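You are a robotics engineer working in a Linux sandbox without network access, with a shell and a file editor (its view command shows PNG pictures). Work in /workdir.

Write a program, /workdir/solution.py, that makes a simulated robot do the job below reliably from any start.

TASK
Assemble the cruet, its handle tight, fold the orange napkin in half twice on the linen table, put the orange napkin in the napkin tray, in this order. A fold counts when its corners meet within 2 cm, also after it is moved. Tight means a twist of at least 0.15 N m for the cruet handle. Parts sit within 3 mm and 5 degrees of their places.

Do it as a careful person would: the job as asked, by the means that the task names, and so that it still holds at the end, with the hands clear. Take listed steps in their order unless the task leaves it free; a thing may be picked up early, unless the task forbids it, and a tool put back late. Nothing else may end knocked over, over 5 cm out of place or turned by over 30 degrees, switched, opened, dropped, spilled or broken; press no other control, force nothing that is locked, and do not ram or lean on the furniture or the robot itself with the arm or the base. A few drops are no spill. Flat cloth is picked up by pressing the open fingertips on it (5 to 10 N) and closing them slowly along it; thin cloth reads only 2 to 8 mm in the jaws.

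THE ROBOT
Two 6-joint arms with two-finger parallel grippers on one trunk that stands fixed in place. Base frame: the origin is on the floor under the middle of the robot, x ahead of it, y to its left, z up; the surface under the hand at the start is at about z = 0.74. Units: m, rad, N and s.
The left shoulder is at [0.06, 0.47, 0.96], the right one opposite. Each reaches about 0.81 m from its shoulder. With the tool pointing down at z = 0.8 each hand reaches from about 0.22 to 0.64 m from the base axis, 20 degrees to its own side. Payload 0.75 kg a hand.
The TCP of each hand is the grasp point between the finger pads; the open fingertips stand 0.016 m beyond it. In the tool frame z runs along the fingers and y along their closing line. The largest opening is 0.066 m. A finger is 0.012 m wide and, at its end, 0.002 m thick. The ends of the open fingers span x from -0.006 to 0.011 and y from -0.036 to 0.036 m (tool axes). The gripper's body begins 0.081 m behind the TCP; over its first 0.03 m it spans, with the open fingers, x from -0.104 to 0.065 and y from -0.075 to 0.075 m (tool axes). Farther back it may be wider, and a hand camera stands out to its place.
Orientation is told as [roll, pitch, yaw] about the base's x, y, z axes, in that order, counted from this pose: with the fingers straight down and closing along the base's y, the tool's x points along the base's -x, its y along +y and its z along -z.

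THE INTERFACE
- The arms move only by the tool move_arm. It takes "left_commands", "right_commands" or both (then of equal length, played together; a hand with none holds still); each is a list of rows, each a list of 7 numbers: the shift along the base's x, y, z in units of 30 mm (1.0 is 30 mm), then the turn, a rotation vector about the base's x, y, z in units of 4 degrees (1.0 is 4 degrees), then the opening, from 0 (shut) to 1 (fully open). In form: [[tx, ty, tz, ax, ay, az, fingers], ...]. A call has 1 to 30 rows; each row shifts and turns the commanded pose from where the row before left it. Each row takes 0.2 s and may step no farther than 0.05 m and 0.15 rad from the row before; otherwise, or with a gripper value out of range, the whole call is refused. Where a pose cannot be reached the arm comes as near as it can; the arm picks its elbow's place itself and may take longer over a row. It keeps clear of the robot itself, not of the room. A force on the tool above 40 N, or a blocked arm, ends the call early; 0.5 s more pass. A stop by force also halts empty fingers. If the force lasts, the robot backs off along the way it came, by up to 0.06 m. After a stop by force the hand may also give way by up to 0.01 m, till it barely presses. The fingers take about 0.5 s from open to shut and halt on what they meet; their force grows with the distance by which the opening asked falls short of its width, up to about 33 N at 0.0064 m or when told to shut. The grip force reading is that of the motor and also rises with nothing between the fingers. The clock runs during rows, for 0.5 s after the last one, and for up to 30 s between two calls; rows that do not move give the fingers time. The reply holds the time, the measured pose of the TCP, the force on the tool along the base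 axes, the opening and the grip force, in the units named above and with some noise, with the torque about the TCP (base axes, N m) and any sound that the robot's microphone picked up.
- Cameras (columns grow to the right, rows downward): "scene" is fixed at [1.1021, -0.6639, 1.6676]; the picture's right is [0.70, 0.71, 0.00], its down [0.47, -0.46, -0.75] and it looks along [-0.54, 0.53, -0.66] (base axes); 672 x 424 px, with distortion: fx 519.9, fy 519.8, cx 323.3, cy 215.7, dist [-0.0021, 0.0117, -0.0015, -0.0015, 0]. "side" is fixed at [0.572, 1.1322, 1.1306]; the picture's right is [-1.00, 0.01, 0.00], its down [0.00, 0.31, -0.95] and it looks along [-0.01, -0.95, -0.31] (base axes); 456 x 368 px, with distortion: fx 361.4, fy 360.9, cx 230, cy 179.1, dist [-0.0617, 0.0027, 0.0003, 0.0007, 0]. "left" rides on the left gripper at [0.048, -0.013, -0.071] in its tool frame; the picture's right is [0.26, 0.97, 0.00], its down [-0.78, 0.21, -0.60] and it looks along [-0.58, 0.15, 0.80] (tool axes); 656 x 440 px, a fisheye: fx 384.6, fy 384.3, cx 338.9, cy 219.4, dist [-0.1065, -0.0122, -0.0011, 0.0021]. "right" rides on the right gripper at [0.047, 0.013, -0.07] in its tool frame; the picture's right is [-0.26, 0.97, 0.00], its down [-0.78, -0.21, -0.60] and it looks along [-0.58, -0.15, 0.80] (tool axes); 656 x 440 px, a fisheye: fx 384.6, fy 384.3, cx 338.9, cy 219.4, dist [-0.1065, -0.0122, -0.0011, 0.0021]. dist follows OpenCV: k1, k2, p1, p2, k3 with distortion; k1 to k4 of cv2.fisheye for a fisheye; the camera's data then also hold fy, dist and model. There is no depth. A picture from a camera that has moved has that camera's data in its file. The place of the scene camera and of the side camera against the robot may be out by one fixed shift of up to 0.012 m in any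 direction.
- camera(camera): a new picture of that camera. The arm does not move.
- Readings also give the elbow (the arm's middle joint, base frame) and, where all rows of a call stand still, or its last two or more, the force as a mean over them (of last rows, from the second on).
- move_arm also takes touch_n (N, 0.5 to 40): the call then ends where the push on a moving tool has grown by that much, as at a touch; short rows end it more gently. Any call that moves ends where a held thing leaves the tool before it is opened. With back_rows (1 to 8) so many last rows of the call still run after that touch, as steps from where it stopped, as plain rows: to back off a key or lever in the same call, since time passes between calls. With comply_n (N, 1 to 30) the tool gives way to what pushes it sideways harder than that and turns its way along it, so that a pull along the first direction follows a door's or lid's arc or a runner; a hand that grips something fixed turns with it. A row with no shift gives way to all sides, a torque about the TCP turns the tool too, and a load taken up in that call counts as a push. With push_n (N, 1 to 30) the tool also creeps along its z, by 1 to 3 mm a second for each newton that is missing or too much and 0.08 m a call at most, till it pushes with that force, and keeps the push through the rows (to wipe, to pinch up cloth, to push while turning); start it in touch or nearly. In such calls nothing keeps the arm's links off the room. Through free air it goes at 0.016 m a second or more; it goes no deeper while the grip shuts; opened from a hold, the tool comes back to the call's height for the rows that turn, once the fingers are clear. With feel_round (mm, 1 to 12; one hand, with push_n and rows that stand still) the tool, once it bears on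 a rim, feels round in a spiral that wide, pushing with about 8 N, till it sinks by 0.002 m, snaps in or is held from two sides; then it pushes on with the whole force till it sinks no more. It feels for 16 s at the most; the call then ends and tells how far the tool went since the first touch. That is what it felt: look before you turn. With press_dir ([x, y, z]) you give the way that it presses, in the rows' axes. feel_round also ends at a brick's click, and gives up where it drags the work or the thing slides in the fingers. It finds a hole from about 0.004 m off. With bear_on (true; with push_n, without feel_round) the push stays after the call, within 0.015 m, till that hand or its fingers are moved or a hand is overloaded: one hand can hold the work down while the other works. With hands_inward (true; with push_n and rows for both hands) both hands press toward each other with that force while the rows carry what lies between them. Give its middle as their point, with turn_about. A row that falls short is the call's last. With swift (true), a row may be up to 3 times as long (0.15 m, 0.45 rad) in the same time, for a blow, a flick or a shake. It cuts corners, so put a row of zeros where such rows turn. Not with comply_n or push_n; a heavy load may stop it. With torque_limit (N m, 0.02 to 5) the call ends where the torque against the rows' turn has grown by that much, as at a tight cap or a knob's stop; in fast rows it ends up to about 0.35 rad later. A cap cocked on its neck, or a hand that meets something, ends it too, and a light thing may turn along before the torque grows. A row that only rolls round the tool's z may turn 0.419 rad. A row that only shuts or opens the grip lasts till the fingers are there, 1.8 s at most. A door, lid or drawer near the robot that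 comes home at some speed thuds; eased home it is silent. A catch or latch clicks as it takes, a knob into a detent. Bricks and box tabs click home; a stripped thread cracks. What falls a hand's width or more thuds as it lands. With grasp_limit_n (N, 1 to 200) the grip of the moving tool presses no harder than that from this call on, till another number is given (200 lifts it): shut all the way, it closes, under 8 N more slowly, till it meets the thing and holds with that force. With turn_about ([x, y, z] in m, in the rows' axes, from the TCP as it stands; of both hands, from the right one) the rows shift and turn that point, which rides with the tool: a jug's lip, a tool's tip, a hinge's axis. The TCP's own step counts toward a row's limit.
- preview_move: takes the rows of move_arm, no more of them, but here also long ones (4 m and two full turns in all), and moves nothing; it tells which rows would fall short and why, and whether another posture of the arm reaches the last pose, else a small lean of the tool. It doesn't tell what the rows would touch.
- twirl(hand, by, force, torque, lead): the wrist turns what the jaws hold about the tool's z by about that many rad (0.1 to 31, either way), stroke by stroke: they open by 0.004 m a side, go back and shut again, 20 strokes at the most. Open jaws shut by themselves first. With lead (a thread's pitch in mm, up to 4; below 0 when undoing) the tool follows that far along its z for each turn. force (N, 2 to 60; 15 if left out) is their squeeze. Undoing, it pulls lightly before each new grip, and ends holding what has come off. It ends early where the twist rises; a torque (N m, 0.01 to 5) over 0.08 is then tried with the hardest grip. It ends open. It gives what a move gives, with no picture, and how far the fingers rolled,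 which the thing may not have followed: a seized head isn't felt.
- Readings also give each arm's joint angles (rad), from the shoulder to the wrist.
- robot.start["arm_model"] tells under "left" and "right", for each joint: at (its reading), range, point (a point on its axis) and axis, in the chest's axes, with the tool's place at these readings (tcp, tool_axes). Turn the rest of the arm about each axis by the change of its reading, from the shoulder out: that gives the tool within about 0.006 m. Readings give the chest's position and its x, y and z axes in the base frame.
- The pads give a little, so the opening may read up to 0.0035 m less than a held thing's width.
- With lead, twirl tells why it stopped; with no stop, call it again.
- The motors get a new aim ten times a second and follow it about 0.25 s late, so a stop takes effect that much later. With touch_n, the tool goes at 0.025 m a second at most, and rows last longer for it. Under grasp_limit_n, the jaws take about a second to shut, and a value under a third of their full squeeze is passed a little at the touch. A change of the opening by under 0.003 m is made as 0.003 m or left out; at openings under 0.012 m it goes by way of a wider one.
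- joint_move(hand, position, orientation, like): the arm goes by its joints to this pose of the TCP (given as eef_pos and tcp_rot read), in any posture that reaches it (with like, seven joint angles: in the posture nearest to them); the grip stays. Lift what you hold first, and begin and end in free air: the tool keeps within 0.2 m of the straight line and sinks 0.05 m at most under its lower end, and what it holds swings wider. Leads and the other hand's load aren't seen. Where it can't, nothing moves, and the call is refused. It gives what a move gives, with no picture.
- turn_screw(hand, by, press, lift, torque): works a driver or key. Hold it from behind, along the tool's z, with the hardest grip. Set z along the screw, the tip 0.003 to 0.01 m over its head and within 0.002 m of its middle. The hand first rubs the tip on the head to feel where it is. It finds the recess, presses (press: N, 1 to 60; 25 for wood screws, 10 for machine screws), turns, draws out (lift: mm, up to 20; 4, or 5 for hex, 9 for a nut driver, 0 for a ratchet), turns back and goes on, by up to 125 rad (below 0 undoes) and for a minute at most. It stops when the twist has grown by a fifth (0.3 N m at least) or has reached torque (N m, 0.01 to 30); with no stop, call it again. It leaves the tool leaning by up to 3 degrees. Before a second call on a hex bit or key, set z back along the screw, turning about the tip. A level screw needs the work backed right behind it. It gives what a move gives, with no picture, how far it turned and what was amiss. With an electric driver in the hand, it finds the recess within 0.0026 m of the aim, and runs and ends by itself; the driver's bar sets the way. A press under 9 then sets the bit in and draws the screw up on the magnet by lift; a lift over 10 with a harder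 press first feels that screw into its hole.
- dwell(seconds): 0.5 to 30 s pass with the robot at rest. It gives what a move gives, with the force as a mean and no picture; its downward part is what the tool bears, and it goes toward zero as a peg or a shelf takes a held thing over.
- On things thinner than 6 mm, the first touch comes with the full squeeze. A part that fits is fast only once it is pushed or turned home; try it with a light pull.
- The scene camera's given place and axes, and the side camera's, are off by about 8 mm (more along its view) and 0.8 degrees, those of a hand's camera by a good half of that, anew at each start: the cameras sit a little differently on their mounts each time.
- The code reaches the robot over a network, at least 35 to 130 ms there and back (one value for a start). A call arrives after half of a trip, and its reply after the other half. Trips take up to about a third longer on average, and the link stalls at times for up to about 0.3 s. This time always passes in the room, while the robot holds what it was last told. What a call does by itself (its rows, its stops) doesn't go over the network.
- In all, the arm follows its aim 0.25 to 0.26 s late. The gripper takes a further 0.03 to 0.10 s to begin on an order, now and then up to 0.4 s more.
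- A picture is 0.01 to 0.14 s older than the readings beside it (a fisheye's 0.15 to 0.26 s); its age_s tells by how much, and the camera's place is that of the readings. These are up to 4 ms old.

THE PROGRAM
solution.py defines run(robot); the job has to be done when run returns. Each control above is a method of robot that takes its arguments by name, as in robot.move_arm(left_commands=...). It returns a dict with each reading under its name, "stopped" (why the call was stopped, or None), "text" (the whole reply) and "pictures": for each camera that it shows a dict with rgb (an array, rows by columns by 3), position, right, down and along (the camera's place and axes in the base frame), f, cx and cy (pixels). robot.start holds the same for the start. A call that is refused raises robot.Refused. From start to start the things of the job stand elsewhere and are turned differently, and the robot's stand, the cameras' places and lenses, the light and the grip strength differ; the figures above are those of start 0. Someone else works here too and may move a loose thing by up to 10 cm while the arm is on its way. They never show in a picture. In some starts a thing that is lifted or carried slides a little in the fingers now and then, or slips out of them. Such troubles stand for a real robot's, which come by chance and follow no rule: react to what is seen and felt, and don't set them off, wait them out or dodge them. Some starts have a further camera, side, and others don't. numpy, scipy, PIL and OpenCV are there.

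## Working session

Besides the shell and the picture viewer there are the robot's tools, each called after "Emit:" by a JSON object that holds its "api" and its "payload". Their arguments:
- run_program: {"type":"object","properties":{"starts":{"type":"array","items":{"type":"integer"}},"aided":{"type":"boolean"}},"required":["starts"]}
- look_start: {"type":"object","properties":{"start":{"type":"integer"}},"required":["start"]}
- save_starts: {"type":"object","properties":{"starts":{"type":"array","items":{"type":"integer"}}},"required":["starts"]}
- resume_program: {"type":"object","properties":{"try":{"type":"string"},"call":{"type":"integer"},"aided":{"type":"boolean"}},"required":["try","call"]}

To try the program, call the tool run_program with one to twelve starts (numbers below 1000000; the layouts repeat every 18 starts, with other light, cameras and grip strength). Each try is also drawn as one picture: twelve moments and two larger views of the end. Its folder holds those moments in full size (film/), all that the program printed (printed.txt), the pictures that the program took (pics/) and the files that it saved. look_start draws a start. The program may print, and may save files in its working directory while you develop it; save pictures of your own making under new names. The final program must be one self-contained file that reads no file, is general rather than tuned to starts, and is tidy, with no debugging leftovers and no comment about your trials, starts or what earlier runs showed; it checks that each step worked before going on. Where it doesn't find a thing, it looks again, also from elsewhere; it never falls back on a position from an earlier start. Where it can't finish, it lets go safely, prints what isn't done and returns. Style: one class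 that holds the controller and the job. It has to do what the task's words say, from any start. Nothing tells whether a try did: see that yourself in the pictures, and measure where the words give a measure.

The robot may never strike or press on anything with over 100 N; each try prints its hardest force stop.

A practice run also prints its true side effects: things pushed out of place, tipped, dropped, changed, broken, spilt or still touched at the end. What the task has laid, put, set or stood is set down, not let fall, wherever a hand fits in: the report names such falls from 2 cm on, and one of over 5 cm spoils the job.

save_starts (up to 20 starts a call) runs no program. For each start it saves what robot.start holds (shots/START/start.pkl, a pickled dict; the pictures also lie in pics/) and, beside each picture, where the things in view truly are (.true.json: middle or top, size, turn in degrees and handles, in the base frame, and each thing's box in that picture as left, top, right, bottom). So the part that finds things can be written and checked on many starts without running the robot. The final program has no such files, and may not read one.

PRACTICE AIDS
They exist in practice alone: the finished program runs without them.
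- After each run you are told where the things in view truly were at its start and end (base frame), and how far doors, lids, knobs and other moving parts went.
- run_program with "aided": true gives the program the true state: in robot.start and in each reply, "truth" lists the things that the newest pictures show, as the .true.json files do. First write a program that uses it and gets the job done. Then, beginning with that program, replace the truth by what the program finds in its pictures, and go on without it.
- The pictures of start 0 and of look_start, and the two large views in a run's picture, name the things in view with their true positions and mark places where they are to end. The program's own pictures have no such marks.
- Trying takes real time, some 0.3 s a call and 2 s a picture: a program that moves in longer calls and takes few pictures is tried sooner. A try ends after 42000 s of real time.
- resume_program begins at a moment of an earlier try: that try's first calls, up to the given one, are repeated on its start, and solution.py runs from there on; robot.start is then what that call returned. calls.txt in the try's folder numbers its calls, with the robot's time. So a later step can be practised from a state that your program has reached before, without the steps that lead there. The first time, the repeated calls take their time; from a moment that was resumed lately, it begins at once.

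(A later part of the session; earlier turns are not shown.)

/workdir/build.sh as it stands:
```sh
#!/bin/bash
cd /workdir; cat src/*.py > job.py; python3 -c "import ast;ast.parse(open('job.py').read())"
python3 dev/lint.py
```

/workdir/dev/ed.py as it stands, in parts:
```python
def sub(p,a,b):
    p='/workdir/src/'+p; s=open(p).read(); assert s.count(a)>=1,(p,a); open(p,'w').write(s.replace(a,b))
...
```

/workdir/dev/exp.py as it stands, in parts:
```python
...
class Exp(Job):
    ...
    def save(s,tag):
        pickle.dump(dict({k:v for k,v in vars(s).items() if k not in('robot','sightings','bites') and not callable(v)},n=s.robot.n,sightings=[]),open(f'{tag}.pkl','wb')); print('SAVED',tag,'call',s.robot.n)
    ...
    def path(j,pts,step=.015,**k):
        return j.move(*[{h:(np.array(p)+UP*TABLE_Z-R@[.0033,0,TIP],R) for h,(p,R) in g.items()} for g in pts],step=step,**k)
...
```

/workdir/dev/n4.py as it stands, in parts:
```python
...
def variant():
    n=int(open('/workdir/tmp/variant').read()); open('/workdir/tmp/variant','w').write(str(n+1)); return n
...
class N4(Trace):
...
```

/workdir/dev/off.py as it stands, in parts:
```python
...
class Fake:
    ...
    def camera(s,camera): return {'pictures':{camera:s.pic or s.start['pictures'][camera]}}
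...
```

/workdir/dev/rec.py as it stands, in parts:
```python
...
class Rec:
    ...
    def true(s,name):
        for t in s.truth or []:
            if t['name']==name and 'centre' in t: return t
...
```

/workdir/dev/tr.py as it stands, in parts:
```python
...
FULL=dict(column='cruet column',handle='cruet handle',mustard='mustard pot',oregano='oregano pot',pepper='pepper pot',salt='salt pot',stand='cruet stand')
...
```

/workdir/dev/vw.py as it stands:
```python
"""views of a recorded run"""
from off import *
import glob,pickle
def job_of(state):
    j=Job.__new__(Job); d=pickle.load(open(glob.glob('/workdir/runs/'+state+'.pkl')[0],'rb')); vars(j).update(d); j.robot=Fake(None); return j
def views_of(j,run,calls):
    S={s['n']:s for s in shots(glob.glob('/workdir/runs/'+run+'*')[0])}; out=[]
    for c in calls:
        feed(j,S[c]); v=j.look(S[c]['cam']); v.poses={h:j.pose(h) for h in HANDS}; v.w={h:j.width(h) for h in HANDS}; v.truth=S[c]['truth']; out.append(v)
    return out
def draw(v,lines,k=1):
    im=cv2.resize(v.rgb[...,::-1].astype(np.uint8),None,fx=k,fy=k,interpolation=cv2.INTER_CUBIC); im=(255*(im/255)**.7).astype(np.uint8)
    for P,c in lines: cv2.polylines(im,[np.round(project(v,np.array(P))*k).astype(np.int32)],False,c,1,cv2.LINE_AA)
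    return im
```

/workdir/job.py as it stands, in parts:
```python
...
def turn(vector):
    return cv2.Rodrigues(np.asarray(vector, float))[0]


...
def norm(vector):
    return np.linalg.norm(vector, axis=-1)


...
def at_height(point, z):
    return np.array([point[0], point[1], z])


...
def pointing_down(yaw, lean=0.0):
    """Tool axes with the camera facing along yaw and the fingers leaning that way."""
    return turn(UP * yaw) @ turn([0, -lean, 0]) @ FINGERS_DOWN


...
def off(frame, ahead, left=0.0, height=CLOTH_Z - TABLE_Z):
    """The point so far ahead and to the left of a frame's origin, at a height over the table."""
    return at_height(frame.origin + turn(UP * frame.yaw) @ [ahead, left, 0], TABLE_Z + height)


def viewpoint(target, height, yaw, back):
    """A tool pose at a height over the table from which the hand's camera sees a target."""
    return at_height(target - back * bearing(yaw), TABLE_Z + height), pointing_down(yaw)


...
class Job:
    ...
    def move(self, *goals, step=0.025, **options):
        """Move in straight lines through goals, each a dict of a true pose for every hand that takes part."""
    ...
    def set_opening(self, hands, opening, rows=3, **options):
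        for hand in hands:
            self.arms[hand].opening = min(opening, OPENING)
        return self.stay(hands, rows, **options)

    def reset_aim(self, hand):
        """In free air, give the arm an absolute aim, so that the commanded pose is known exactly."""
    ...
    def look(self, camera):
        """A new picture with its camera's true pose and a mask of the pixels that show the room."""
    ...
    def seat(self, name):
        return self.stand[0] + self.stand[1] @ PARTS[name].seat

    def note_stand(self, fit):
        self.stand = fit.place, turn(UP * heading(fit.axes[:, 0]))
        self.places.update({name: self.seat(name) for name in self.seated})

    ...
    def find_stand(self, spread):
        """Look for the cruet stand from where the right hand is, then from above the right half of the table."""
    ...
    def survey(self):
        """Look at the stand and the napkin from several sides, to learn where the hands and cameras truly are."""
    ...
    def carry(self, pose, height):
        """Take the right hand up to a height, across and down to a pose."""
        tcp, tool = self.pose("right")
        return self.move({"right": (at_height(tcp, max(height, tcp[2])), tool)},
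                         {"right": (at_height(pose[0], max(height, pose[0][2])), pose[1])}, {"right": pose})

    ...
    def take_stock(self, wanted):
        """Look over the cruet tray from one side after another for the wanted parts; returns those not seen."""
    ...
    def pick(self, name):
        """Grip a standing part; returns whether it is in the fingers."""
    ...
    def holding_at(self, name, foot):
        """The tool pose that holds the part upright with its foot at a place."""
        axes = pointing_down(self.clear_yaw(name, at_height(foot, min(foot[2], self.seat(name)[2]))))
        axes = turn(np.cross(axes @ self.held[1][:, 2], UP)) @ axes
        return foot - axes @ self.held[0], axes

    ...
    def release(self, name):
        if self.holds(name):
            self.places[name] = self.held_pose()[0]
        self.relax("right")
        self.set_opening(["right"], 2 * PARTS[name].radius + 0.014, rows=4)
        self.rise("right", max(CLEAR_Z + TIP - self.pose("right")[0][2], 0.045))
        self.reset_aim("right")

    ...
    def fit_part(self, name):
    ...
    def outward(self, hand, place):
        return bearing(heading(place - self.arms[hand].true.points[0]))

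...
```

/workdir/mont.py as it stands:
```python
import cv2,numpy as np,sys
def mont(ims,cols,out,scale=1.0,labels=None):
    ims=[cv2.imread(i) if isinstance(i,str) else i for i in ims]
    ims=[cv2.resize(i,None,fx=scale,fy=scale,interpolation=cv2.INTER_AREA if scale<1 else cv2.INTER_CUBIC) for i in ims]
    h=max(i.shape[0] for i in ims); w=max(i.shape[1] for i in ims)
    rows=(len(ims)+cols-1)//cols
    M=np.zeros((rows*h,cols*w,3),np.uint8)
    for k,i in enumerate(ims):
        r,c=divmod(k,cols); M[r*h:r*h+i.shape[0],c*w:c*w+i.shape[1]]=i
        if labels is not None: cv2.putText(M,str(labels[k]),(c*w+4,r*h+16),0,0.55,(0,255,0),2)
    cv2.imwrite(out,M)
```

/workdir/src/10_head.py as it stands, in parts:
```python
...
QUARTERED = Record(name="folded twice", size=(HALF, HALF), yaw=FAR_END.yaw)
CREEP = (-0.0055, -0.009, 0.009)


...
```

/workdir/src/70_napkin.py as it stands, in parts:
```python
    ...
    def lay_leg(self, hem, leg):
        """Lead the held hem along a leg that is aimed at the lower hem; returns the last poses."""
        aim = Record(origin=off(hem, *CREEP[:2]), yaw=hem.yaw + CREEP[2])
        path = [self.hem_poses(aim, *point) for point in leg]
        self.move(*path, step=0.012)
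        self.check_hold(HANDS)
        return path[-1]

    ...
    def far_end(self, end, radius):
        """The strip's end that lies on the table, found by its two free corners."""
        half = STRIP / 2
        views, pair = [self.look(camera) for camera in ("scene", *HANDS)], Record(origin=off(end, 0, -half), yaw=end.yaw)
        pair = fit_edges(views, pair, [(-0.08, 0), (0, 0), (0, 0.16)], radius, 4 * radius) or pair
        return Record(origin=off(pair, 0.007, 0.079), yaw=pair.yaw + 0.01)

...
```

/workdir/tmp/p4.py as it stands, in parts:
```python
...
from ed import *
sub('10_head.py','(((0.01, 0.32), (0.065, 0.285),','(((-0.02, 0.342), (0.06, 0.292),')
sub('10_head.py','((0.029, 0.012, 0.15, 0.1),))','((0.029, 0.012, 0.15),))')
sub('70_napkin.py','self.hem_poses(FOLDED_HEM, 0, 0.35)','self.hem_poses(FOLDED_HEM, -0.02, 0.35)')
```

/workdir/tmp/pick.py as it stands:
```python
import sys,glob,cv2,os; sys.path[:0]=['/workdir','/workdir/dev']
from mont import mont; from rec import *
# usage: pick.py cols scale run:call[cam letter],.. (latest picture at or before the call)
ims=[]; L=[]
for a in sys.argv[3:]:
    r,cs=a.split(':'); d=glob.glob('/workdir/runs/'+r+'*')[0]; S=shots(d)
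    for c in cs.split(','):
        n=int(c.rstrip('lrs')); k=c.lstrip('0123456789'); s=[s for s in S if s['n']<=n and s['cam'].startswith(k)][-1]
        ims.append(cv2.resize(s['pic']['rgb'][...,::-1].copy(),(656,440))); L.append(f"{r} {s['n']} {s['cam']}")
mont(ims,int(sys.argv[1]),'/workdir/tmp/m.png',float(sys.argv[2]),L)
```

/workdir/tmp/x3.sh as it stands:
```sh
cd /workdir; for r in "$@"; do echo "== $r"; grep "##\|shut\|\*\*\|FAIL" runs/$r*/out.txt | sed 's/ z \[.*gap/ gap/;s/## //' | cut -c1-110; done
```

```bash
cd /workdir; cat > tmp/g1.py <<'E'
import sys,re,glob,numpy as np
np.set_printoptions(precision=1,suppress=True,linewidth=200)
V=lambda s:np.array(eval(s),float)
R=[]
for r in sys.argv[1:]:
  for d in sorted(glob.glob(f'/workdir/runs/{r}*')):
    T=open(d+'/out.txt').read()
    a=re.findall(r'fold1 0-3(\S+) 1-2(\S+)',T); f=re.findall(r'span (\S+) 3-2(\S+) 0-2(\S+) 1-2(\S+)',T); t=re.findall(r'tray 3-2(\S+) 0-2(\S+) 1-2(\S+).*gap (\d+)',T)
    if not(t and f): continue
    f,t=f[-1],t[-1]
    def ltd(x): c3,c0,c1=map(V,x); return np.r_[c1,c0-c3,(c0+c3-c1)/2]
    R.append((r,float(f[0])*1000,np.r_[V(a[-1][0]),V(a[-1][1])] if a else np.zeros(4),ltd(f[1:]),ltd(t[:3]),int(t[3])))
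def gap(x):
    L,T,D=x[:2],x[2:4],x[4:]; return np.hypot(3,max([np.linalg.norm(L),np.linalg.norm(T)]+[np.linalg.norm(D+a*T/2+b*L/2) for a in(-1,1) for b in(-1,1)]))
if __name__=='__main__':
  for r in sys.argv[1:]:
    S=[x for x in R if x[0]==r]
    for k,l in ((2,'fold1 03 12'),(3,'fold2 L T D'),(4,'tray  L T D')): A=np.array([x[k] for x in S]); print(r,l,A.mean(0),'sd',A.std(0,ddof=1))
    print('  gaps',[x[5] for x in S],'span',[int(x[1]) for x in S])
E
python3 tmp/g1.py 186 189; cat > tmp/g2.py <<'E'
exec(open('/workdir/tmp/g1.py').read().split("if __name__")[0])
for k in (.5,1):
  G=[]
  for r,a,k0 in (('186',2.5,0),('189',4.5,.5)):
    S=[x for x in R if x[0]==r]; A=np.array([x[4] for x in S]); s=np.array([x[1] for x in S])
    A[:,:4]-=a*np.array([1.15,1,1.15,1]); A[:,5]-=(k-k0)*(s-124); A[:,4:]-=A[:,4:].mean(0)
    G+=[round(gap(x)) for x in A]
  print(k,G,np.mean(G))
E
python3 tmp/g2.py 186 189
```

```text
186 fold1 03 12 [-4.9 -3.1  0.1 -0.6] sd [2.6 2.8 1.5 4. ]
186 fold2 L T D [-2.4 -1.3  4.4  2.6 -2.7 -2.4] sd [1.5 1.1 2.4 2.5 2.8 7.7]
186 tray  L T D [-2.1  1.   8.9  4.1 -5.5  1.6] sd [ 1.3  0.8  2.5  1.7  3.1 11.2]
  gaps [16, 12, 8, 24, 17, 10, 19] span [122, 131, 127, 109, 132, 117, 116]
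189 fold1 03 12 [-4.6 -5.2  4.1 -1. ] sd [4.1 2.  3.  3.1]
189 fold2 L T D [-0.1  2.4  4.9  3.4 -0.5 -7.8] sd [2.5 4.4 3.3 4.2 3.9 6.8]
189 tray  L T D [ 1.1  4.9  7.9  4.  -4.2 -1.3] sd [2.9 4.4 4.3 2.6 3.5 5.8]
  gaps [14, 7, 15, 18, 12, 12, 23, 13] span [129, 120, 128, 129, 134, 129, 116, 124]
0.5 [14, 6, 9, 17, 11, 14, 15, 5, 10, 18, 15, 6, 6, 15, 7] 11.2
1 [14, 7, 10, 13, 8, 16, 12, 6, 10, 17, 14, 7, 7, 10, 6] 10.466666666666667
```

```bash
cd /workdir; cat dev/ed.py; cat > tmp/p.py <<'E'
import sys; sys.path[:0]=['/workdir/dev']
from ed import *
sub('10_head.py','CREEP = (-0.0055, -0.009, 0.009)\n','''
# Cloth gives as it is laid, so a held hem is aimed this far off the lower one (ahead, left), and a held end with
# its left fingers this far off the lower end's open corners.
HEM_AIM = (-0.0055, -0.005)
END_AIM = (0.012, 0.142)
''')
sub('70_napkin.py','aim = Record(origin=off(hem, *CREEP[:2]), yaw=hem.yaw + CREEP[2])','aim = Record(origin=off(hem, *HEM_AIM), yaw=hem.yaw)')
sub('70_napkin.py','off(pair, 0.007, 0.079)','off(pair, END_AIM[0], END_AIM[1] - self.span / 2)')
E
python3 tmp/p.py; ./build.sh
python3 tmp/pick.py 3 0.62 154_start22:78,83,85 178_start26:97,102,104
```

```text
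def sub(p,a,b):
    p='/workdir/src/'+p; s=open(p).read(); assert s.count(a)>=1,(p,a); open(p,'w').write(s.replace(a,b))
def between(p,a,b,new):
    p='/workdir/src/'+p; s=open(p).read(); i=s.index(a); k=s.index(b,i+1) if b else len(s); open(p,'w').write(s[:i]+new+s[k:])
```

View /workdir/tmp/m.png

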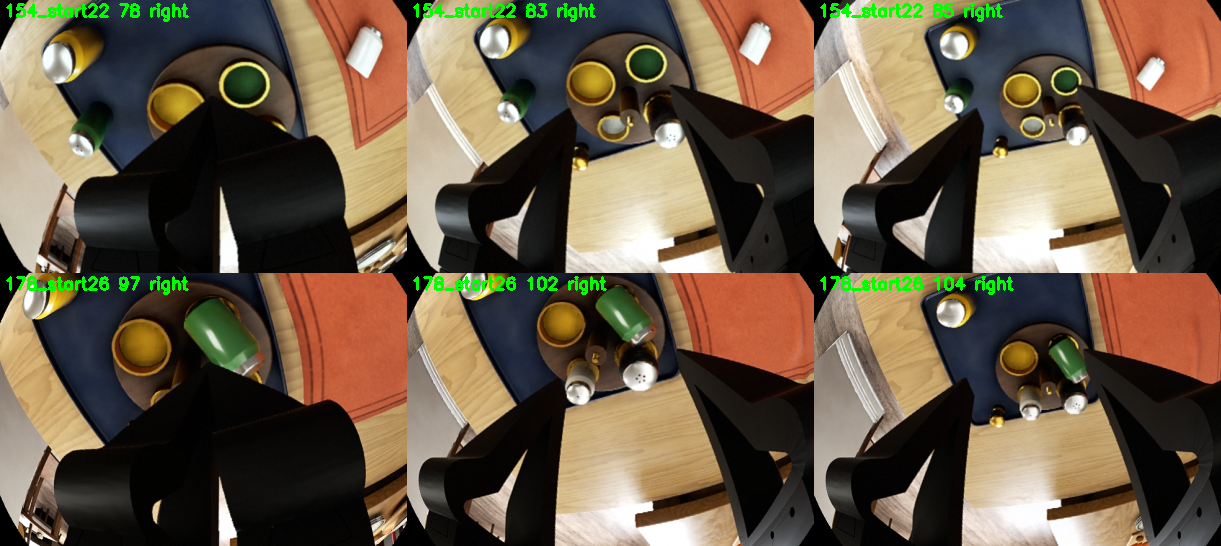

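```bash
cd /workdir; cat tmp/sl.py; python3 tmp/sl.py 0 1 2>&1 | cut -c1-170 | tail -30; python3 - <<'E'
import sys; sys.path[:0]=['/workdir/dev','/workdir']
from vw import *
j=job_of('154_start22/fit_part7*')
v=views_of(j,'154_start22',[85])[0]
print([t for t in v.truth if 'salt' in t['name']])
j=job_of('178_start26/fit_part90')
v=views_of(j,'178_start26',[104])[0]
print([t for t in v.truth if 'oreg' in t['name']])
E
cat dev/off.py dev/rec.py
```

```text
import sys,glob,os; sys.path[:0]=['/workdir/dev']
from rec import *
import numpy as np,re
for d in sorted(x for r in sys.argv[1:] for x in glob.glob(f'/workdir/runs/{r}*')):
    try: T=open(d+'/out.txt').read()
    except: continue
    if 'insert' not in T: continue
    print(d.split('/')[-1].replace('start',''),end=' ')
    if not re.search(r'insert \w+ -> False|left the|slipped|no longer',T): continue
    p=None; ev=0
    for e in load(d):
        r=e[2]
        if e[0]=='camera':
            if ev:
                t=[x for x in r.get('truth') or [] if name in x['name'] and 'centre' in x]
                if t: print('->',t[0]['centre'],'tilt',t[0].get('tilt')); ev=0
            continue
        if p and e[0]=='move_arm' and 'right_commands' in e[1] and e[1]['right_commands'][-1][6]==0 and p['right_grip_width']>.017 and p['right_grasp_force']>10 and r['right_grip_width']<.012:
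            w=p['right_grip_width']; name=min(dict(column=.02,handle=.023,mustard=.047,oregano=.036,pepper=.041,salt=.031).items(),key=lambda x:abs(x[1]-w))[0]
            print('\n  ',r['n'],name,p['right_eef_pos'],r['right_eef_pos'],len(e[1]['right_commands']),(r['stopped'] or '')[11:17],end=' '); ev=1
        p=r
021_1 022_3 022_4 022_5 022_6 022_7 022_8 022_9 023_10 023_11 023_12 023_13 023_14 023_15 023_16 
   119 mustard [0.352, -0.4171, 0.779] [0.3633, -0.4143, 0.879] 11 row 5  -> [0.347, -0.415, 0.775] tilt 0
023_17 023_5 023_8 023_9 122_11 122_12 122_15 122_16 122_2 122_4 142_19 142_21 142_23 142_27 142_30 
   112 mustard [0.3511, -0.4177, 0.7809] [0.3876, -0.3976, 0.8796] 11 row 6  -> [0.345, -0.403, 0.775] tilt 0
142_34 143_18 143_20 
   105 oregano [0.4312, -0.4486, 0.7829] [0.4297, -0.445, 0.8827] 13 row 5  -> [0.431, -0.447, 0.775] tilt 0
143_22 143_27 143_29 143_30 154_20 154_22 
   77 salt [0.355, -0.2769, 0.7809] [0.4177, -0.3079, 0.8785] 16 row 8  -> [0.465, -0.139, 0.756] tilt 90
154_24 154_25 154_26 
   80 salt [0.3538, -0.2806, 0.7807] [0.3527, -0.2795, 0.8723] 17 row 5  -> [0.354, -0.273, 0.775] tilt 0
154_28 178_20 
   118 oregano [0.433, -0.4508, 0.7803] [0.4328, -0.4505, 0.8727] 14 row 5  -> [0.435, -0.45, 0.775] tilt 0
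178_22 178_26 
   96 oregano [0.4314, -0.4511, 0.7829] [0.452, -0.2946, 0.8826] 14 row 14 -> [0.468, -0.284, 0.786] tilt 62
178_27 178_28 178_30 
   59 pepper [0.3557, -0.3415, 0.7807] [0.354, -0.3435, 0.8751] 14 row 4  -> [0.352, -0.345, 0.775] tilt 0

   92 salt [0.3547, -0.271, 0.7795] [0.3645, -0.2781, 0.8787] 15 row 5  -> [0.352, -0.269, 0.775] tilt 0

   104 salt [0.3523, -0.2686, 0.7813] [0.3906, -0.2909, 0.8791] 16 row 7  -> [0.353, -0.271, 0.775] tilt 0
186_31 186_32 186_33 186_35 186_36 186_37 186_38 186_39 189_33 189_40 189_41 189_42 189_43 189_44 189_45 
   62 pepper [0.3526, -0.3406, 0.7778] [0.3557, -0.3417, 0.8733] 14 row 5  -> [0.351, -0.342, 0.775] tilt 0
189_46 
[{'name': 'salt pot', 'centre': [0.467, -0.137, 0.756], 'size': [0.032, 0.032, 0.062], 'yaw': 45.0, 'tilt': 91, 'foot_top_z': [0.734, 0.778]}]
[{'name': 'oregano pot', 'centre': [0.468, -0.284, 0.786], 'size': [0.037, 0.037, 0.062], 'yaw': -88.0, 'tilt': 62, 'foot_top_z': [0.749, 0.824]}]
"""offline: Job fed from recorded pictures"""
import sys; sys.path[:0]=['/workdir/dev','/workdir']
from rec import *; from mont import *; from job import *; import job, json, time
np.set_printoptions(precision=1,suppress=True,linewidth=200,sign=' ',floatmode='fixed')
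FULL=dict(column='cruet column',handle='cruet handle',mustard='mustard pot',oregano='oregano pot',pepper='pepper pot',salt='salt pot',stand='cruet stand')
class Fake:
    def __init__(s,start): s.start=start; s.pic=None
    def camera(s,camera): return {'pictures':{camera:s.pic or s.start['pictures'][camera]}}
def feed(j,s): j.robot.pic=s['pic']; j.reading=s['read']
def tru(truth,name):
    for t in truth:
        if t['name']==FULL.get(name,name) and 'centre' in t: return t
def foot(truth,name):
    t=tru(truth,name); return at_height(t['centre'],t['foot_top_z'][0])
def overlay(view,items,k=1):
    im=cv2.resize(view.rgb[...,::-1].astype(np.uint8),None,fx=k,fy=k,interpolation=cv2.INTER_CUBIC)
    for shape,place,axes in items:
        P=outline(shape,(view.place-place)@axes)[0]
        for u in project(view,place+P@axes.T): cv2.circle(im,tuple(np.round(((u+.5)*k-.5)*8).astype(int)),5,(255,255,0),-1,cv2.LINE_AA,3)
    return im
"""dev-only recorder around robot"""
import pickle, time, numpy as np
class Rec:
    def __init__(s,robot):
        s._r=robot; s.start=robot.start; s.Refused=robot.Refused; s.f=open('log.pkl','wb'); s.n=0
        s.truth=robot.start.get('truth'); s._d(('start',{},robot.start))
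    def _d(s,x):
        pickle.dump(x,s.f); s.f.flush()
    def note(s,k,v=None): s._d(('note',{'k':k},v))
    def true(s,name):
        for t in s.truth or []:
            if t['name']==name and 'centre' in t: return t
    def __getattr__(s,name):
        fn=getattr(s._r,name)
        def call(**kw):
            r=fn(**kw); s.n+=1
            if r.get('truth'): s.truth=r['truth']
            q={k:v for k,v in r.items() if k!='arm_model'}; q['n']=s.n
            if q.get('pictures'):
                import cv2
                q['pictures']={c:dict(p,rgb=cv2.imencode('.png',p['rgb'])[1]) for c,p in q['pictures'].items()}
            s._d((name,kw,q)); return r
        return call
def load(path):
    import cv2,glob,os
    if isinstance(path,int): path=glob.glob(f'/workdir/runs/{path:03d}_*')[0]
    out=[]
    with open(os.path.join(path,'log.pkl'),'rb') as f:
        while True:
            try: x=pickle.load(f)
            except Exception: break
            if x[0]!='note':
                for p in (x[2].get('pictures') or {}).values():
                    if p['rgb'].ndim<3: p['rgb']=cv2.imdecode(p['rgb'],1)
            out.append(x)
    return out
def shots(path,cam=None):
    """(picture, last readings, truth, call number, camera)"""
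    last=None; out=[]
    for name,kw,r in load(path):
        if name=='note': continue
        if 't' in r and 'right_eef_pos' in r: last=r
        for c,p in (r.get('pictures') or {}).items():
            if cam is None or c==cam: out.append(dict(pic=p,read=last,truth=r.get('truth'),n=r.get('n',0),cam=c))
    return out
```

```bash
cd /workdir; cat > dev/fall.py <<'E'
from n4 import *
def topple(j,name,rng):
    """drop a part somewhere along its way, tilted; returns the true tilt"""
    if not j.pick(name): j.release(name); return None
    a,b=j.places[name],j.seat(name); t=rng.uniform(0,1.1); p=a+(b-a)*t+np.r_[rng.normal(0,.015,2),0]
    on=norm((p-j.stand[0])[:2])<.1
    place,tool=j.holding_at(name,at_height(p,CLEAR_Z+.008))
    j.carry((place,tool),place[2])
    lean=rng.uniform(0,.3) if on and name in POTS else .5
    tool=turn(lean*np.cross(j.outward('right',p)@turn(UP*rng.uniform(-1.5,1.5)),UP))@tool
    j.move({'right':(place,tool)}); j.set_opening(['right'],.066,rows=8); j.places.pop(name)
    j.move({'right':(place+.05*UP,pointing_down(0))}); j.reset_aim('right'); j.robot.camera(camera='scene'); T=j.robot.true(FULL[name])
    print(f'[{j.robot.n}] DROPPED',name,T and (T['centre'],T['tilt'])); return T and T['tilt']
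E
cat > solution.py <<'E'
import sys; sys.path[:0]=['/workdir/dev']
from fall import *
def run(robot):
    k=variant(); rng=np.random.default_rng(k); j=N4(robot); j.survey(); j.note_stand(j.find_stand(STANDING)); j.take_stock(PARTS)
    if k%2: j.fit_part('column')
    for name in (('pepper','mustard','salt','handle') if k%2 else ('column','oregano','handle','pepper')): topple(j,name,rng)
    j.save('fallen'); j.set_opening(['right'],.05,1)
    for yaw, back in ((0.0, 0.12), (0.0, 0.21), (-1.4, 0.1), (1.4, 0.13), (0.0, 0.0)):
        j.carry(viewpoint(j.stand[0], 0.27, yaw, back), CLEAR_Z + 0.06); j.look('right'); print('VIEW',j.robot.n)
E
echo 0 > tmp/variant
```

```text
(no output)
```

Emit:
{"api": "run_program", "payload": {"starts": [1,2,3,4,5,6], "aided": true}}

```text
start 1: the program ran to its end; ended at 137 s after 83 calls; force stops 0; side effects: none; picture: runs/190_start1/film.png
truly, at the start (base frame, m): salt pot middle [0.355, -0.272, 0.775], turned -90.0 degrees; pepper pot middle [0.355, -0.342, 0.775], turned -90.0 degrees; oregano pot middle [0.433, -0.45, 0.775], turned -90.0 degrees; mustard pot middle [0.352, -0.418, 0.775], turned -90.0 degrees; cruet column middle [0.5, -0.45, 0.771], turned -90.0 degrees; cruet handle middle [0.55, -0.42, 0.764], turned -90.0 degrees; orange napkin middle [0.421, -0.033, 0.741], its own corners [[0.259, 0.16, 0.741], [0.232, -0.195, 0.741], [0.582, -0.221, 0.741], [0.609, 0.124, 0.741]], 98% lying open; linen table top [0.545, -0.02, 0.74], turned -90.0 degrees; napkin tray top [0.445, 0.32, 0.745], turned -90.0 degrees; cruet tray middle [0.445, -0.36, 0.746], turned -90.0 degrees; cruet stand middle [0.489, -0.324, 0.783], turned -90.0 degrees; napkin tray middle [0.445, 0.32, 0.755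], turned -90.0 degrees
truly, at the end (base frame, m): salt pot middle [0.355, -0.272, 0.775], turned -90.0 degrees; pepper pot middle [0.342, -0.348, 0.779], turned -68.0 degrees; oregano pot middle [0.406, -0.426, 0.762], turned 131.0 degrees; mustard pot middle [0.351, -0.418, 0.775], turned -90.0 degrees; cruet column middle [0.478, -0.46, 0.754], turned -104.0 degrees; cruet handle middle [0.457, -0.358, 0.769], turned 103.0 degrees; orange napkin middle [0.421, -0.033, 0.741], its own corners [[0.259, 0.16, 0.741], [0.232, -0.195, 0.741], [0.582, -0.221, 0.741], [0.609, 0.124, 0.741]], 98% lying open; linen table top [0.545, -0.02, 0.74], turned -90.0 degrees; napkin tray top [0.445, 0.32, 0.745], turned -90.0 degrees; cruet stand middle [0.489, -0.324, 0.783], turned -90.0 degrees; cruet tray middle [0.445, -0.36, 0.746], turned -90.0 degrees; napkin tray middle [0.445, 0.32, 0.755], turned -90.0 degrees

start 2: the program ran to its end; ended at 167 s after 110 calls; force stops 0; side effects: cr salt broken; spilled 17 ml or g; something was spilt; picture: runs/190_start2/film.png
truly, at the start (base frame, m): salt pot middle [0.355, -0.272, 0.775], turned -90.0 degrees; pepper pot middle [0.355, -0.342, 0.775], turned -90.0 degrees; oregano pot middle [0.433, -0.45, 0.775], turned -90.0 degrees; mustard pot middle [0.352, -0.418, 0.775], turned -90.0 degrees; cruet column middle [0.5, -0.45, 0.771], turned -90.0 degrees; cruet handle middle [0.55, -0.42, 0.764], turned -90.0 degrees; orange napkin middle [0.46, -0.042, 0.741], its own corners [[0.285, 0.139, 0.741], [0.283, -0.217, 0.741], [0.634, -0.219, 0.741], [0.637, 0.128, 0.741]], 97% lying open; linen table top [0.545, -0.02, 0.74], turned -90.0 degrees; napkin tray top [0.445, 0.32, 0.745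], turned -90.0 degrees; cruet tray middle [0.445, -0.36, 0.746], turned -90.0 degrees; cruet stand middle [0.489, -0.324, 0.783], turned -90.0 degrees; napkin tray middle [0.445, 0.32, 0.755], turned -90.0 degrees
truly, at the end (base frame, m): salt pot middle [-4.23, -8.089, -59.987], turned -118.0 degrees; pepper pot middle [0.353, -0.335, 0.775], turned -90.0 degrees; oregano pot middle [0.433, -0.45, 0.775], turned -90.0 degrees; mustard pot middle [0.373, -0.45, 0.775], turned -78.0 degrees; cruet column middle [0.489, -0.326, 0.783], turned -99.0 degrees; cruet handle middle [0.446, -0.368, 0.776], turned 177.0 degrees; orange napkin middle [0.46, -0.042, 0.741], its own corners [[0.285, 0.139, 0.741], [0.283, -0.217, 0.741], [0.634, -0.219, 0.741], [0.637, 0.128, 0.741]], 97% lying open; linen table top [0.545, -0.02, 0.74], turned -90.0 degrees; napkin tray top [0.445, 0.32, 0.745], turned -90.0 degrees; cruet stand middle [0.489, -0.326, 0.783], turned -90.0 degrees; cruet tray middle [0.445, -0.36, 0.746], turned -90.0 degrees; napkin tray middle [0.445, 0.32, 0.755], turned -90.0 degrees

start 3: the program ran to its end; ended at 167 s after 106 calls; force stops 0; side effects: none; picture: runs/190_start3/film.png
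truly, at the start (base frame, m): salt pot middle [0.355, -0.272, 0.775], turned -90.0 degrees; pepper pot middle [0.355, -0.342, 0.775], turned -90.0 degrees; oregano pot middle [0.433, -0.45, 0.775], turned -90.0 degrees; mustard pot middle [0.352, -0.418, 0.775], turned -90.0 degrees; cruet column middle [0.5, -0.45, 0.771], turned -90.0 degrees; cruet handle middle [0.55, -0.42, 0.764], turned -90.0 degrees; orange napkin middle [0.42, -0.032, 0.741], its own corners [[0.253, 0.156, 0.741], [0.235, -0.199, 0.741], [0.586, -0.215, 0.741], [0.603, 0.131, 0.741]], 98% lying open; linen table top [0.545, -0.02, 0.74], turned -90.0 degrees; napkin tray top [0.445, 0.32, 0.745], turned -90.0 degrees; cruet tray middle [0.445, -0.36, 0.746], turned -90.0 degrees; cruet stand middle [0.489, -0.324, 0.783], turned -90.0 degrees; napkin tray middle [0.445, 0.32, 0.755], turned -90.0 degrees
truly, at the end (base frame, m): salt pot middle [0.879, -0.23, 0.756], turned 21.0 degrees; pepper pot middle [0.443, -0.154, 0.761], turned 14.0 degrees; oregano pot middle [0.433, -0.45, 0.775], turned -90.0 degrees; mustard pot middle [0.387, -0.402, 0.775], turned -100.0 degrees; cruet column middle [0.486, -0.324, 0.783], turned -111.0 degrees; cruet handle middle [0.454, -0.32, 0.777], turned -49.0 degrees; orange napkin middle [0.419, -0.032, 0.741], its own corners [[0.253, 0.156, 0.741], [0.237, -0.2, 0.741], [0.584, -0.216, 0.741], [0.603, 0.131, 0.741]], 98% lying open; linen table top [0.545, -0.02, 0.74], turned -90.0 degrees; napkin tray top [0.445, 0.32, 0.745], turned -90.0 degrees; cruet stand middle [0.486, -0.323, 0.783], turned -90.0 degrees; cruet tray middle [0.445, -0.36, 0.746], turned -90.0 degrees; napkin tray middle [0.445, 0.32, 0.755], turned -90.0 degrees

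start 4: the program ran to its end; ended at 168 s after 109 calls; force stops 0; side effects: none; picture: runs/190_start4/film.png
truly, at the start (base frame, m): salt pot middle [0.355, -0.272, 0.775], turned -90.0 degrees; pepper pot middle [0.355, -0.342, 0.775], turned -90.0 degrees; oregano pot middle [0.433, -0.45, 0.775], turned -90.0 degrees; mustard pot middle [0.352, -0.418, 0.775], turned -90.0 degrees; cruet column middle [0.5, -0.45, 0.771], turned -90.0 degrees; cruet handle middle [0.55, -0.42, 0.764], turned -90.0 degrees; orange napkin middle [0.414, -0.021, 0.741], its own corners [[0.21, 0.126, 0.741], [0.27, -0.225, 0.741], [0.616, -0.164, 0.741], [0.558, 0.178, 0.741]], 98% lying open; linen table top [0.545, -0.02, 0.74], turned -90.0 degrees; napkin tray top [0.445, 0.32, 0.745], turned -90.0 degrees; cruet tray middle [0.445, -0.36, 0.746], turned -90.0 degrees; cruet stand middle [0.489, -0.324, 0.783], turned -90.0 degrees; napkin tray middle [0.445, 0.32, 0.755], turned -90.0 degrees
truly, at the end (base frame, m): salt pot middle [0.373, -0.301, 0.76], turned 166.0 degrees; pepper pot middle [0.348, 0.08, 0.761], turned -79.0 degrees; oregano pot middle [0.433, -0.45, 0.775], turned -90.0 degrees; mustard pot middle [0.405, -0.383, 0.775], turned -99.0 degrees; cruet column middle [0.49, -0.324, 0.783], turned -101.0 degrees; cruet handle middle [0.429, -0.355, 0.788], turned -112.0 degrees; orange napkin middle [0.414, -0.021, 0.741], its own corners [[0.21, 0.126, 0.741], [0.27, -0.225, 0.741], [0.616, -0.164, 0.741], [0.558, 0.178, 0.741]], 98% lying open; linen table top [0.545, -0.02, 0.74], turned -90.0 degrees; napkin tray top [0.445, 0.32, 0.745], turned -90.0 degrees; cruet stand middle [0.489, -0.324, 0.783], turned -90.0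 degrees; cruet tray middle [0.445, -0.36, 0.746], turned -90.0 degrees; napkin tray middle [0.445, 0.32, 0.755], turned -90.0 degrees

start 5: the program ran to its end; ended at 126 s after 81 calls; force stops 0; side effects: none; picture: runs/190_start5/film.png
truly, at the start (base frame, m): salt pot middle [0.355, -0.272, 0.775], turned -90.0 degrees; pepper pot middle [0.355, -0.342, 0.775], turned -90.0 degrees; oregano pot middle [0.433, -0.45, 0.775], turned -90.0 degrees; mustard pot middle [0.352, -0.418, 0.775], turned -90.0 degrees; cruet column middle [0.5, -0.45, 0.771], turned -90.0 degrees; cruet handle middle [0.55, -0.42, 0.764], turned -90.0 degrees; orange napkin middle [0.481, -0.031, 0.741], its own corners [[0.296, 0.14, 0.741], [0.313, -0.215, 0.741], [0.664, -0.198, 0.741], [0.648, 0.149, 0.741]], 98% lying open; linen table top [0.545, -0.02, 0.74], turned -90.0 degrees; napkin tray top [0.445, 0.32, 0.745], turned -90.0 degrees; cruet stand middle [0.489, -0.324, 0.783], turned -90.0 degrees; cruet tray middle [0.445, -0.36, 0.746], turned -90.0 degrees
truly, at the end (base frame, m): salt pot middle [0.355, -0.272, 0.775], turned -90.0 degrees; pepper pot middle [0.352, -0.338, 0.775], turned -89.0 degrees; oregano pot middle [0.381, -0.387, 0.762], turned -134.0 degrees; mustard pot middle [0.352, -0.418, 0.775], turned -90.0 degrees; cruet column middle [0.49, -0.416, 0.771], turned -117.0 degrees; cruet handle middle [0.525, -0.453, 0.757], turned -104.0 degrees; orange napkin middle [0.481, -0.031, 0.741], its own corners [[0.296, 0.14, 0.741], [0.313, -0.215, 0.741], [0.664, -0.198, 0.741], [0.648, 0.149, 0.741]], 98% lying open; linen table top [0.545, -0.02, 0.74], turned -90.0 degrees; napkin tray top [0.445, 0.32, 0.745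], turned -90.0 degrees; cruet stand middle [0.489, -0.324, 0.783], turned -90.0 degrees; cruet tray middle [0.445, -0.36, 0.746], turned -90.0 degrees; napkin tray middle [0.445, 0.32, 0.755], turned -90.0 degrees

start 6: the program ran to its end; ended at 134 s after 85 calls; force stops 0; side effects: none; picture: runs/190_start6/film.png
truly, at the start (base frame, m): salt pot middle [0.355, -0.272, 0.775], turned -90.0 degrees; pepper pot middle [0.355, -0.342, 0.775], turned -90.0 degrees; oregano pot middle [0.433, -0.45, 0.775], turned -90.0 degrees; mustard pot middle [0.352, -0.418, 0.775], turned -90.0 degrees; cruet column middle [0.5, -0.45, 0.771], turned -90.0 degrees; cruet handle middle [0.55, -0.42, 0.764], turned -90.0 degrees; orange napkin middle [0.513, -0.011, 0.741], its own corners [[0.324, 0.155, 0.741], [0.35, -0.2, 0.741], [0.7, -0.173, 0.741], [0.675, 0.173, 0.741]], 98% lying open; linen table top [0.545, -0.02, 0.74], turned -90.0 degrees; napkin tray top [0.445, 0.32, 0.745], turned -90.0 degrees; cruet tray middle [0.445, -0.36, 0.746], turned -90.0 degrees; cruet stand middle [0.489, -0.324, 0.783], turned -90.0 degrees; napkin tray middle [0.445, 0.32, 0.755], turned -90.0 degrees
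truly, at the end (base frame, m): salt pot middle [0.355, -0.272, 0.775], turned -90.0 degrees; pepper pot middle [0.407, -0.124, 0.761], turned 132.0 degrees; oregano pot middle [0.475, -0.361, 0.786], turned -104.0 degrees; mustard pot middle [0.352, -0.418, 0.775], turned -90.0 degrees; cruet column middle [0.611, -0.367, 0.75], turned -108.0 degrees; cruet handle middle [0.509, -0.332, 0.776], turned -49.0 degrees; orange napkin middle [0.513, -0.011, 0.741], its own corners [[0.324, 0.155, 0.741], [0.35, -0.2, 0.741], [0.7, -0.173, 0.741], [0.675, 0.173, 0.741]], 98% lying open; linen table top [0.545, -0.02, 0.74], turned -90.0 degrees; napkin tray top [0.445, 0.32, 0.745], turned -90.0 degrees; cruet stand middle [0.489, -0.324, 0.783], turned -90.0 degrees; cruet tray middle [0.445, -0.36, 0.746], turned -90.0 degrees; napkin tray middle [0.445, 0.32, 0.755], turned -90.0 degrees
```

```bash
cd /workdir; A=""; for s in 1 2 3 4 5 6; do echo s$s $(grep "DROPPED\|SAVED fallen\|VIEW" runs/190_start$s/out.txt | sed 's/DROPPED//;s/VIEW//;s/ //g'); A="$A 190_start$s:$(grep VIEW runs/190_start$s/out.txt | head -1 | cut -d' ' -f2)"; done; rm tmp/m.png; python3 tmp/pick.py 3 0.7 $A
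```

```text
s1 [39]column([0.475,-0.45,0.754],90) [50]oregano([0.406,-0.426,0.762],90) [61]handle([0.457,-0.358,0.769],93) [72]pepper([0.342,-0.348,0.779],13) SAVEDfallencall72 75 77 79 81 83
s2 [66]pepper([0.352,-0.327,0.775],0) [77]mustard([0.373,-0.45,0.775],0) [88]salt([-4.23,-8.089,-59.987],65) [99]handle([0.446,-0.368,0.776],146) SAVEDfallencall99 102 104 106 108 110
s3 [62]pepper([0.443,-0.154,0.761],91) [73]mustard([0.387,-0.402,0.775],0) [84]salt([0.879,-0.23,0.756],90) [95]handle([0.454,-0.32,0.777],79) SAVEDfallencall95 98 100 102 104 106
s4 [65]pepper([0.348,0.08,0.761],91) [76]mustard([0.405,-0.382,0.775],0) [87]salt([0.373,-0.301,0.76],90) [98]handle([0.429,-0.355,0.788],152) SAVEDfallencall98 101 103 105 107 109
s5 [41]column([0.491,-0.413,0.771],0) [52]oregano([0.387,-0.382,0.775],145) [63]handle([0.525,-0.453,0.757],93) SAVEDfallencall70 73 75 77 79 81
s6 [41]column([0.611,-0.367,0.75],90) [52]oregano([0.475,-0.362,0.786],63) [63]handle([0.509,-0.332,0.776],74) [74]pepper([0.407,-0.124,0.761],91) SAVEDfallencall74 77 79 81 83 85
```

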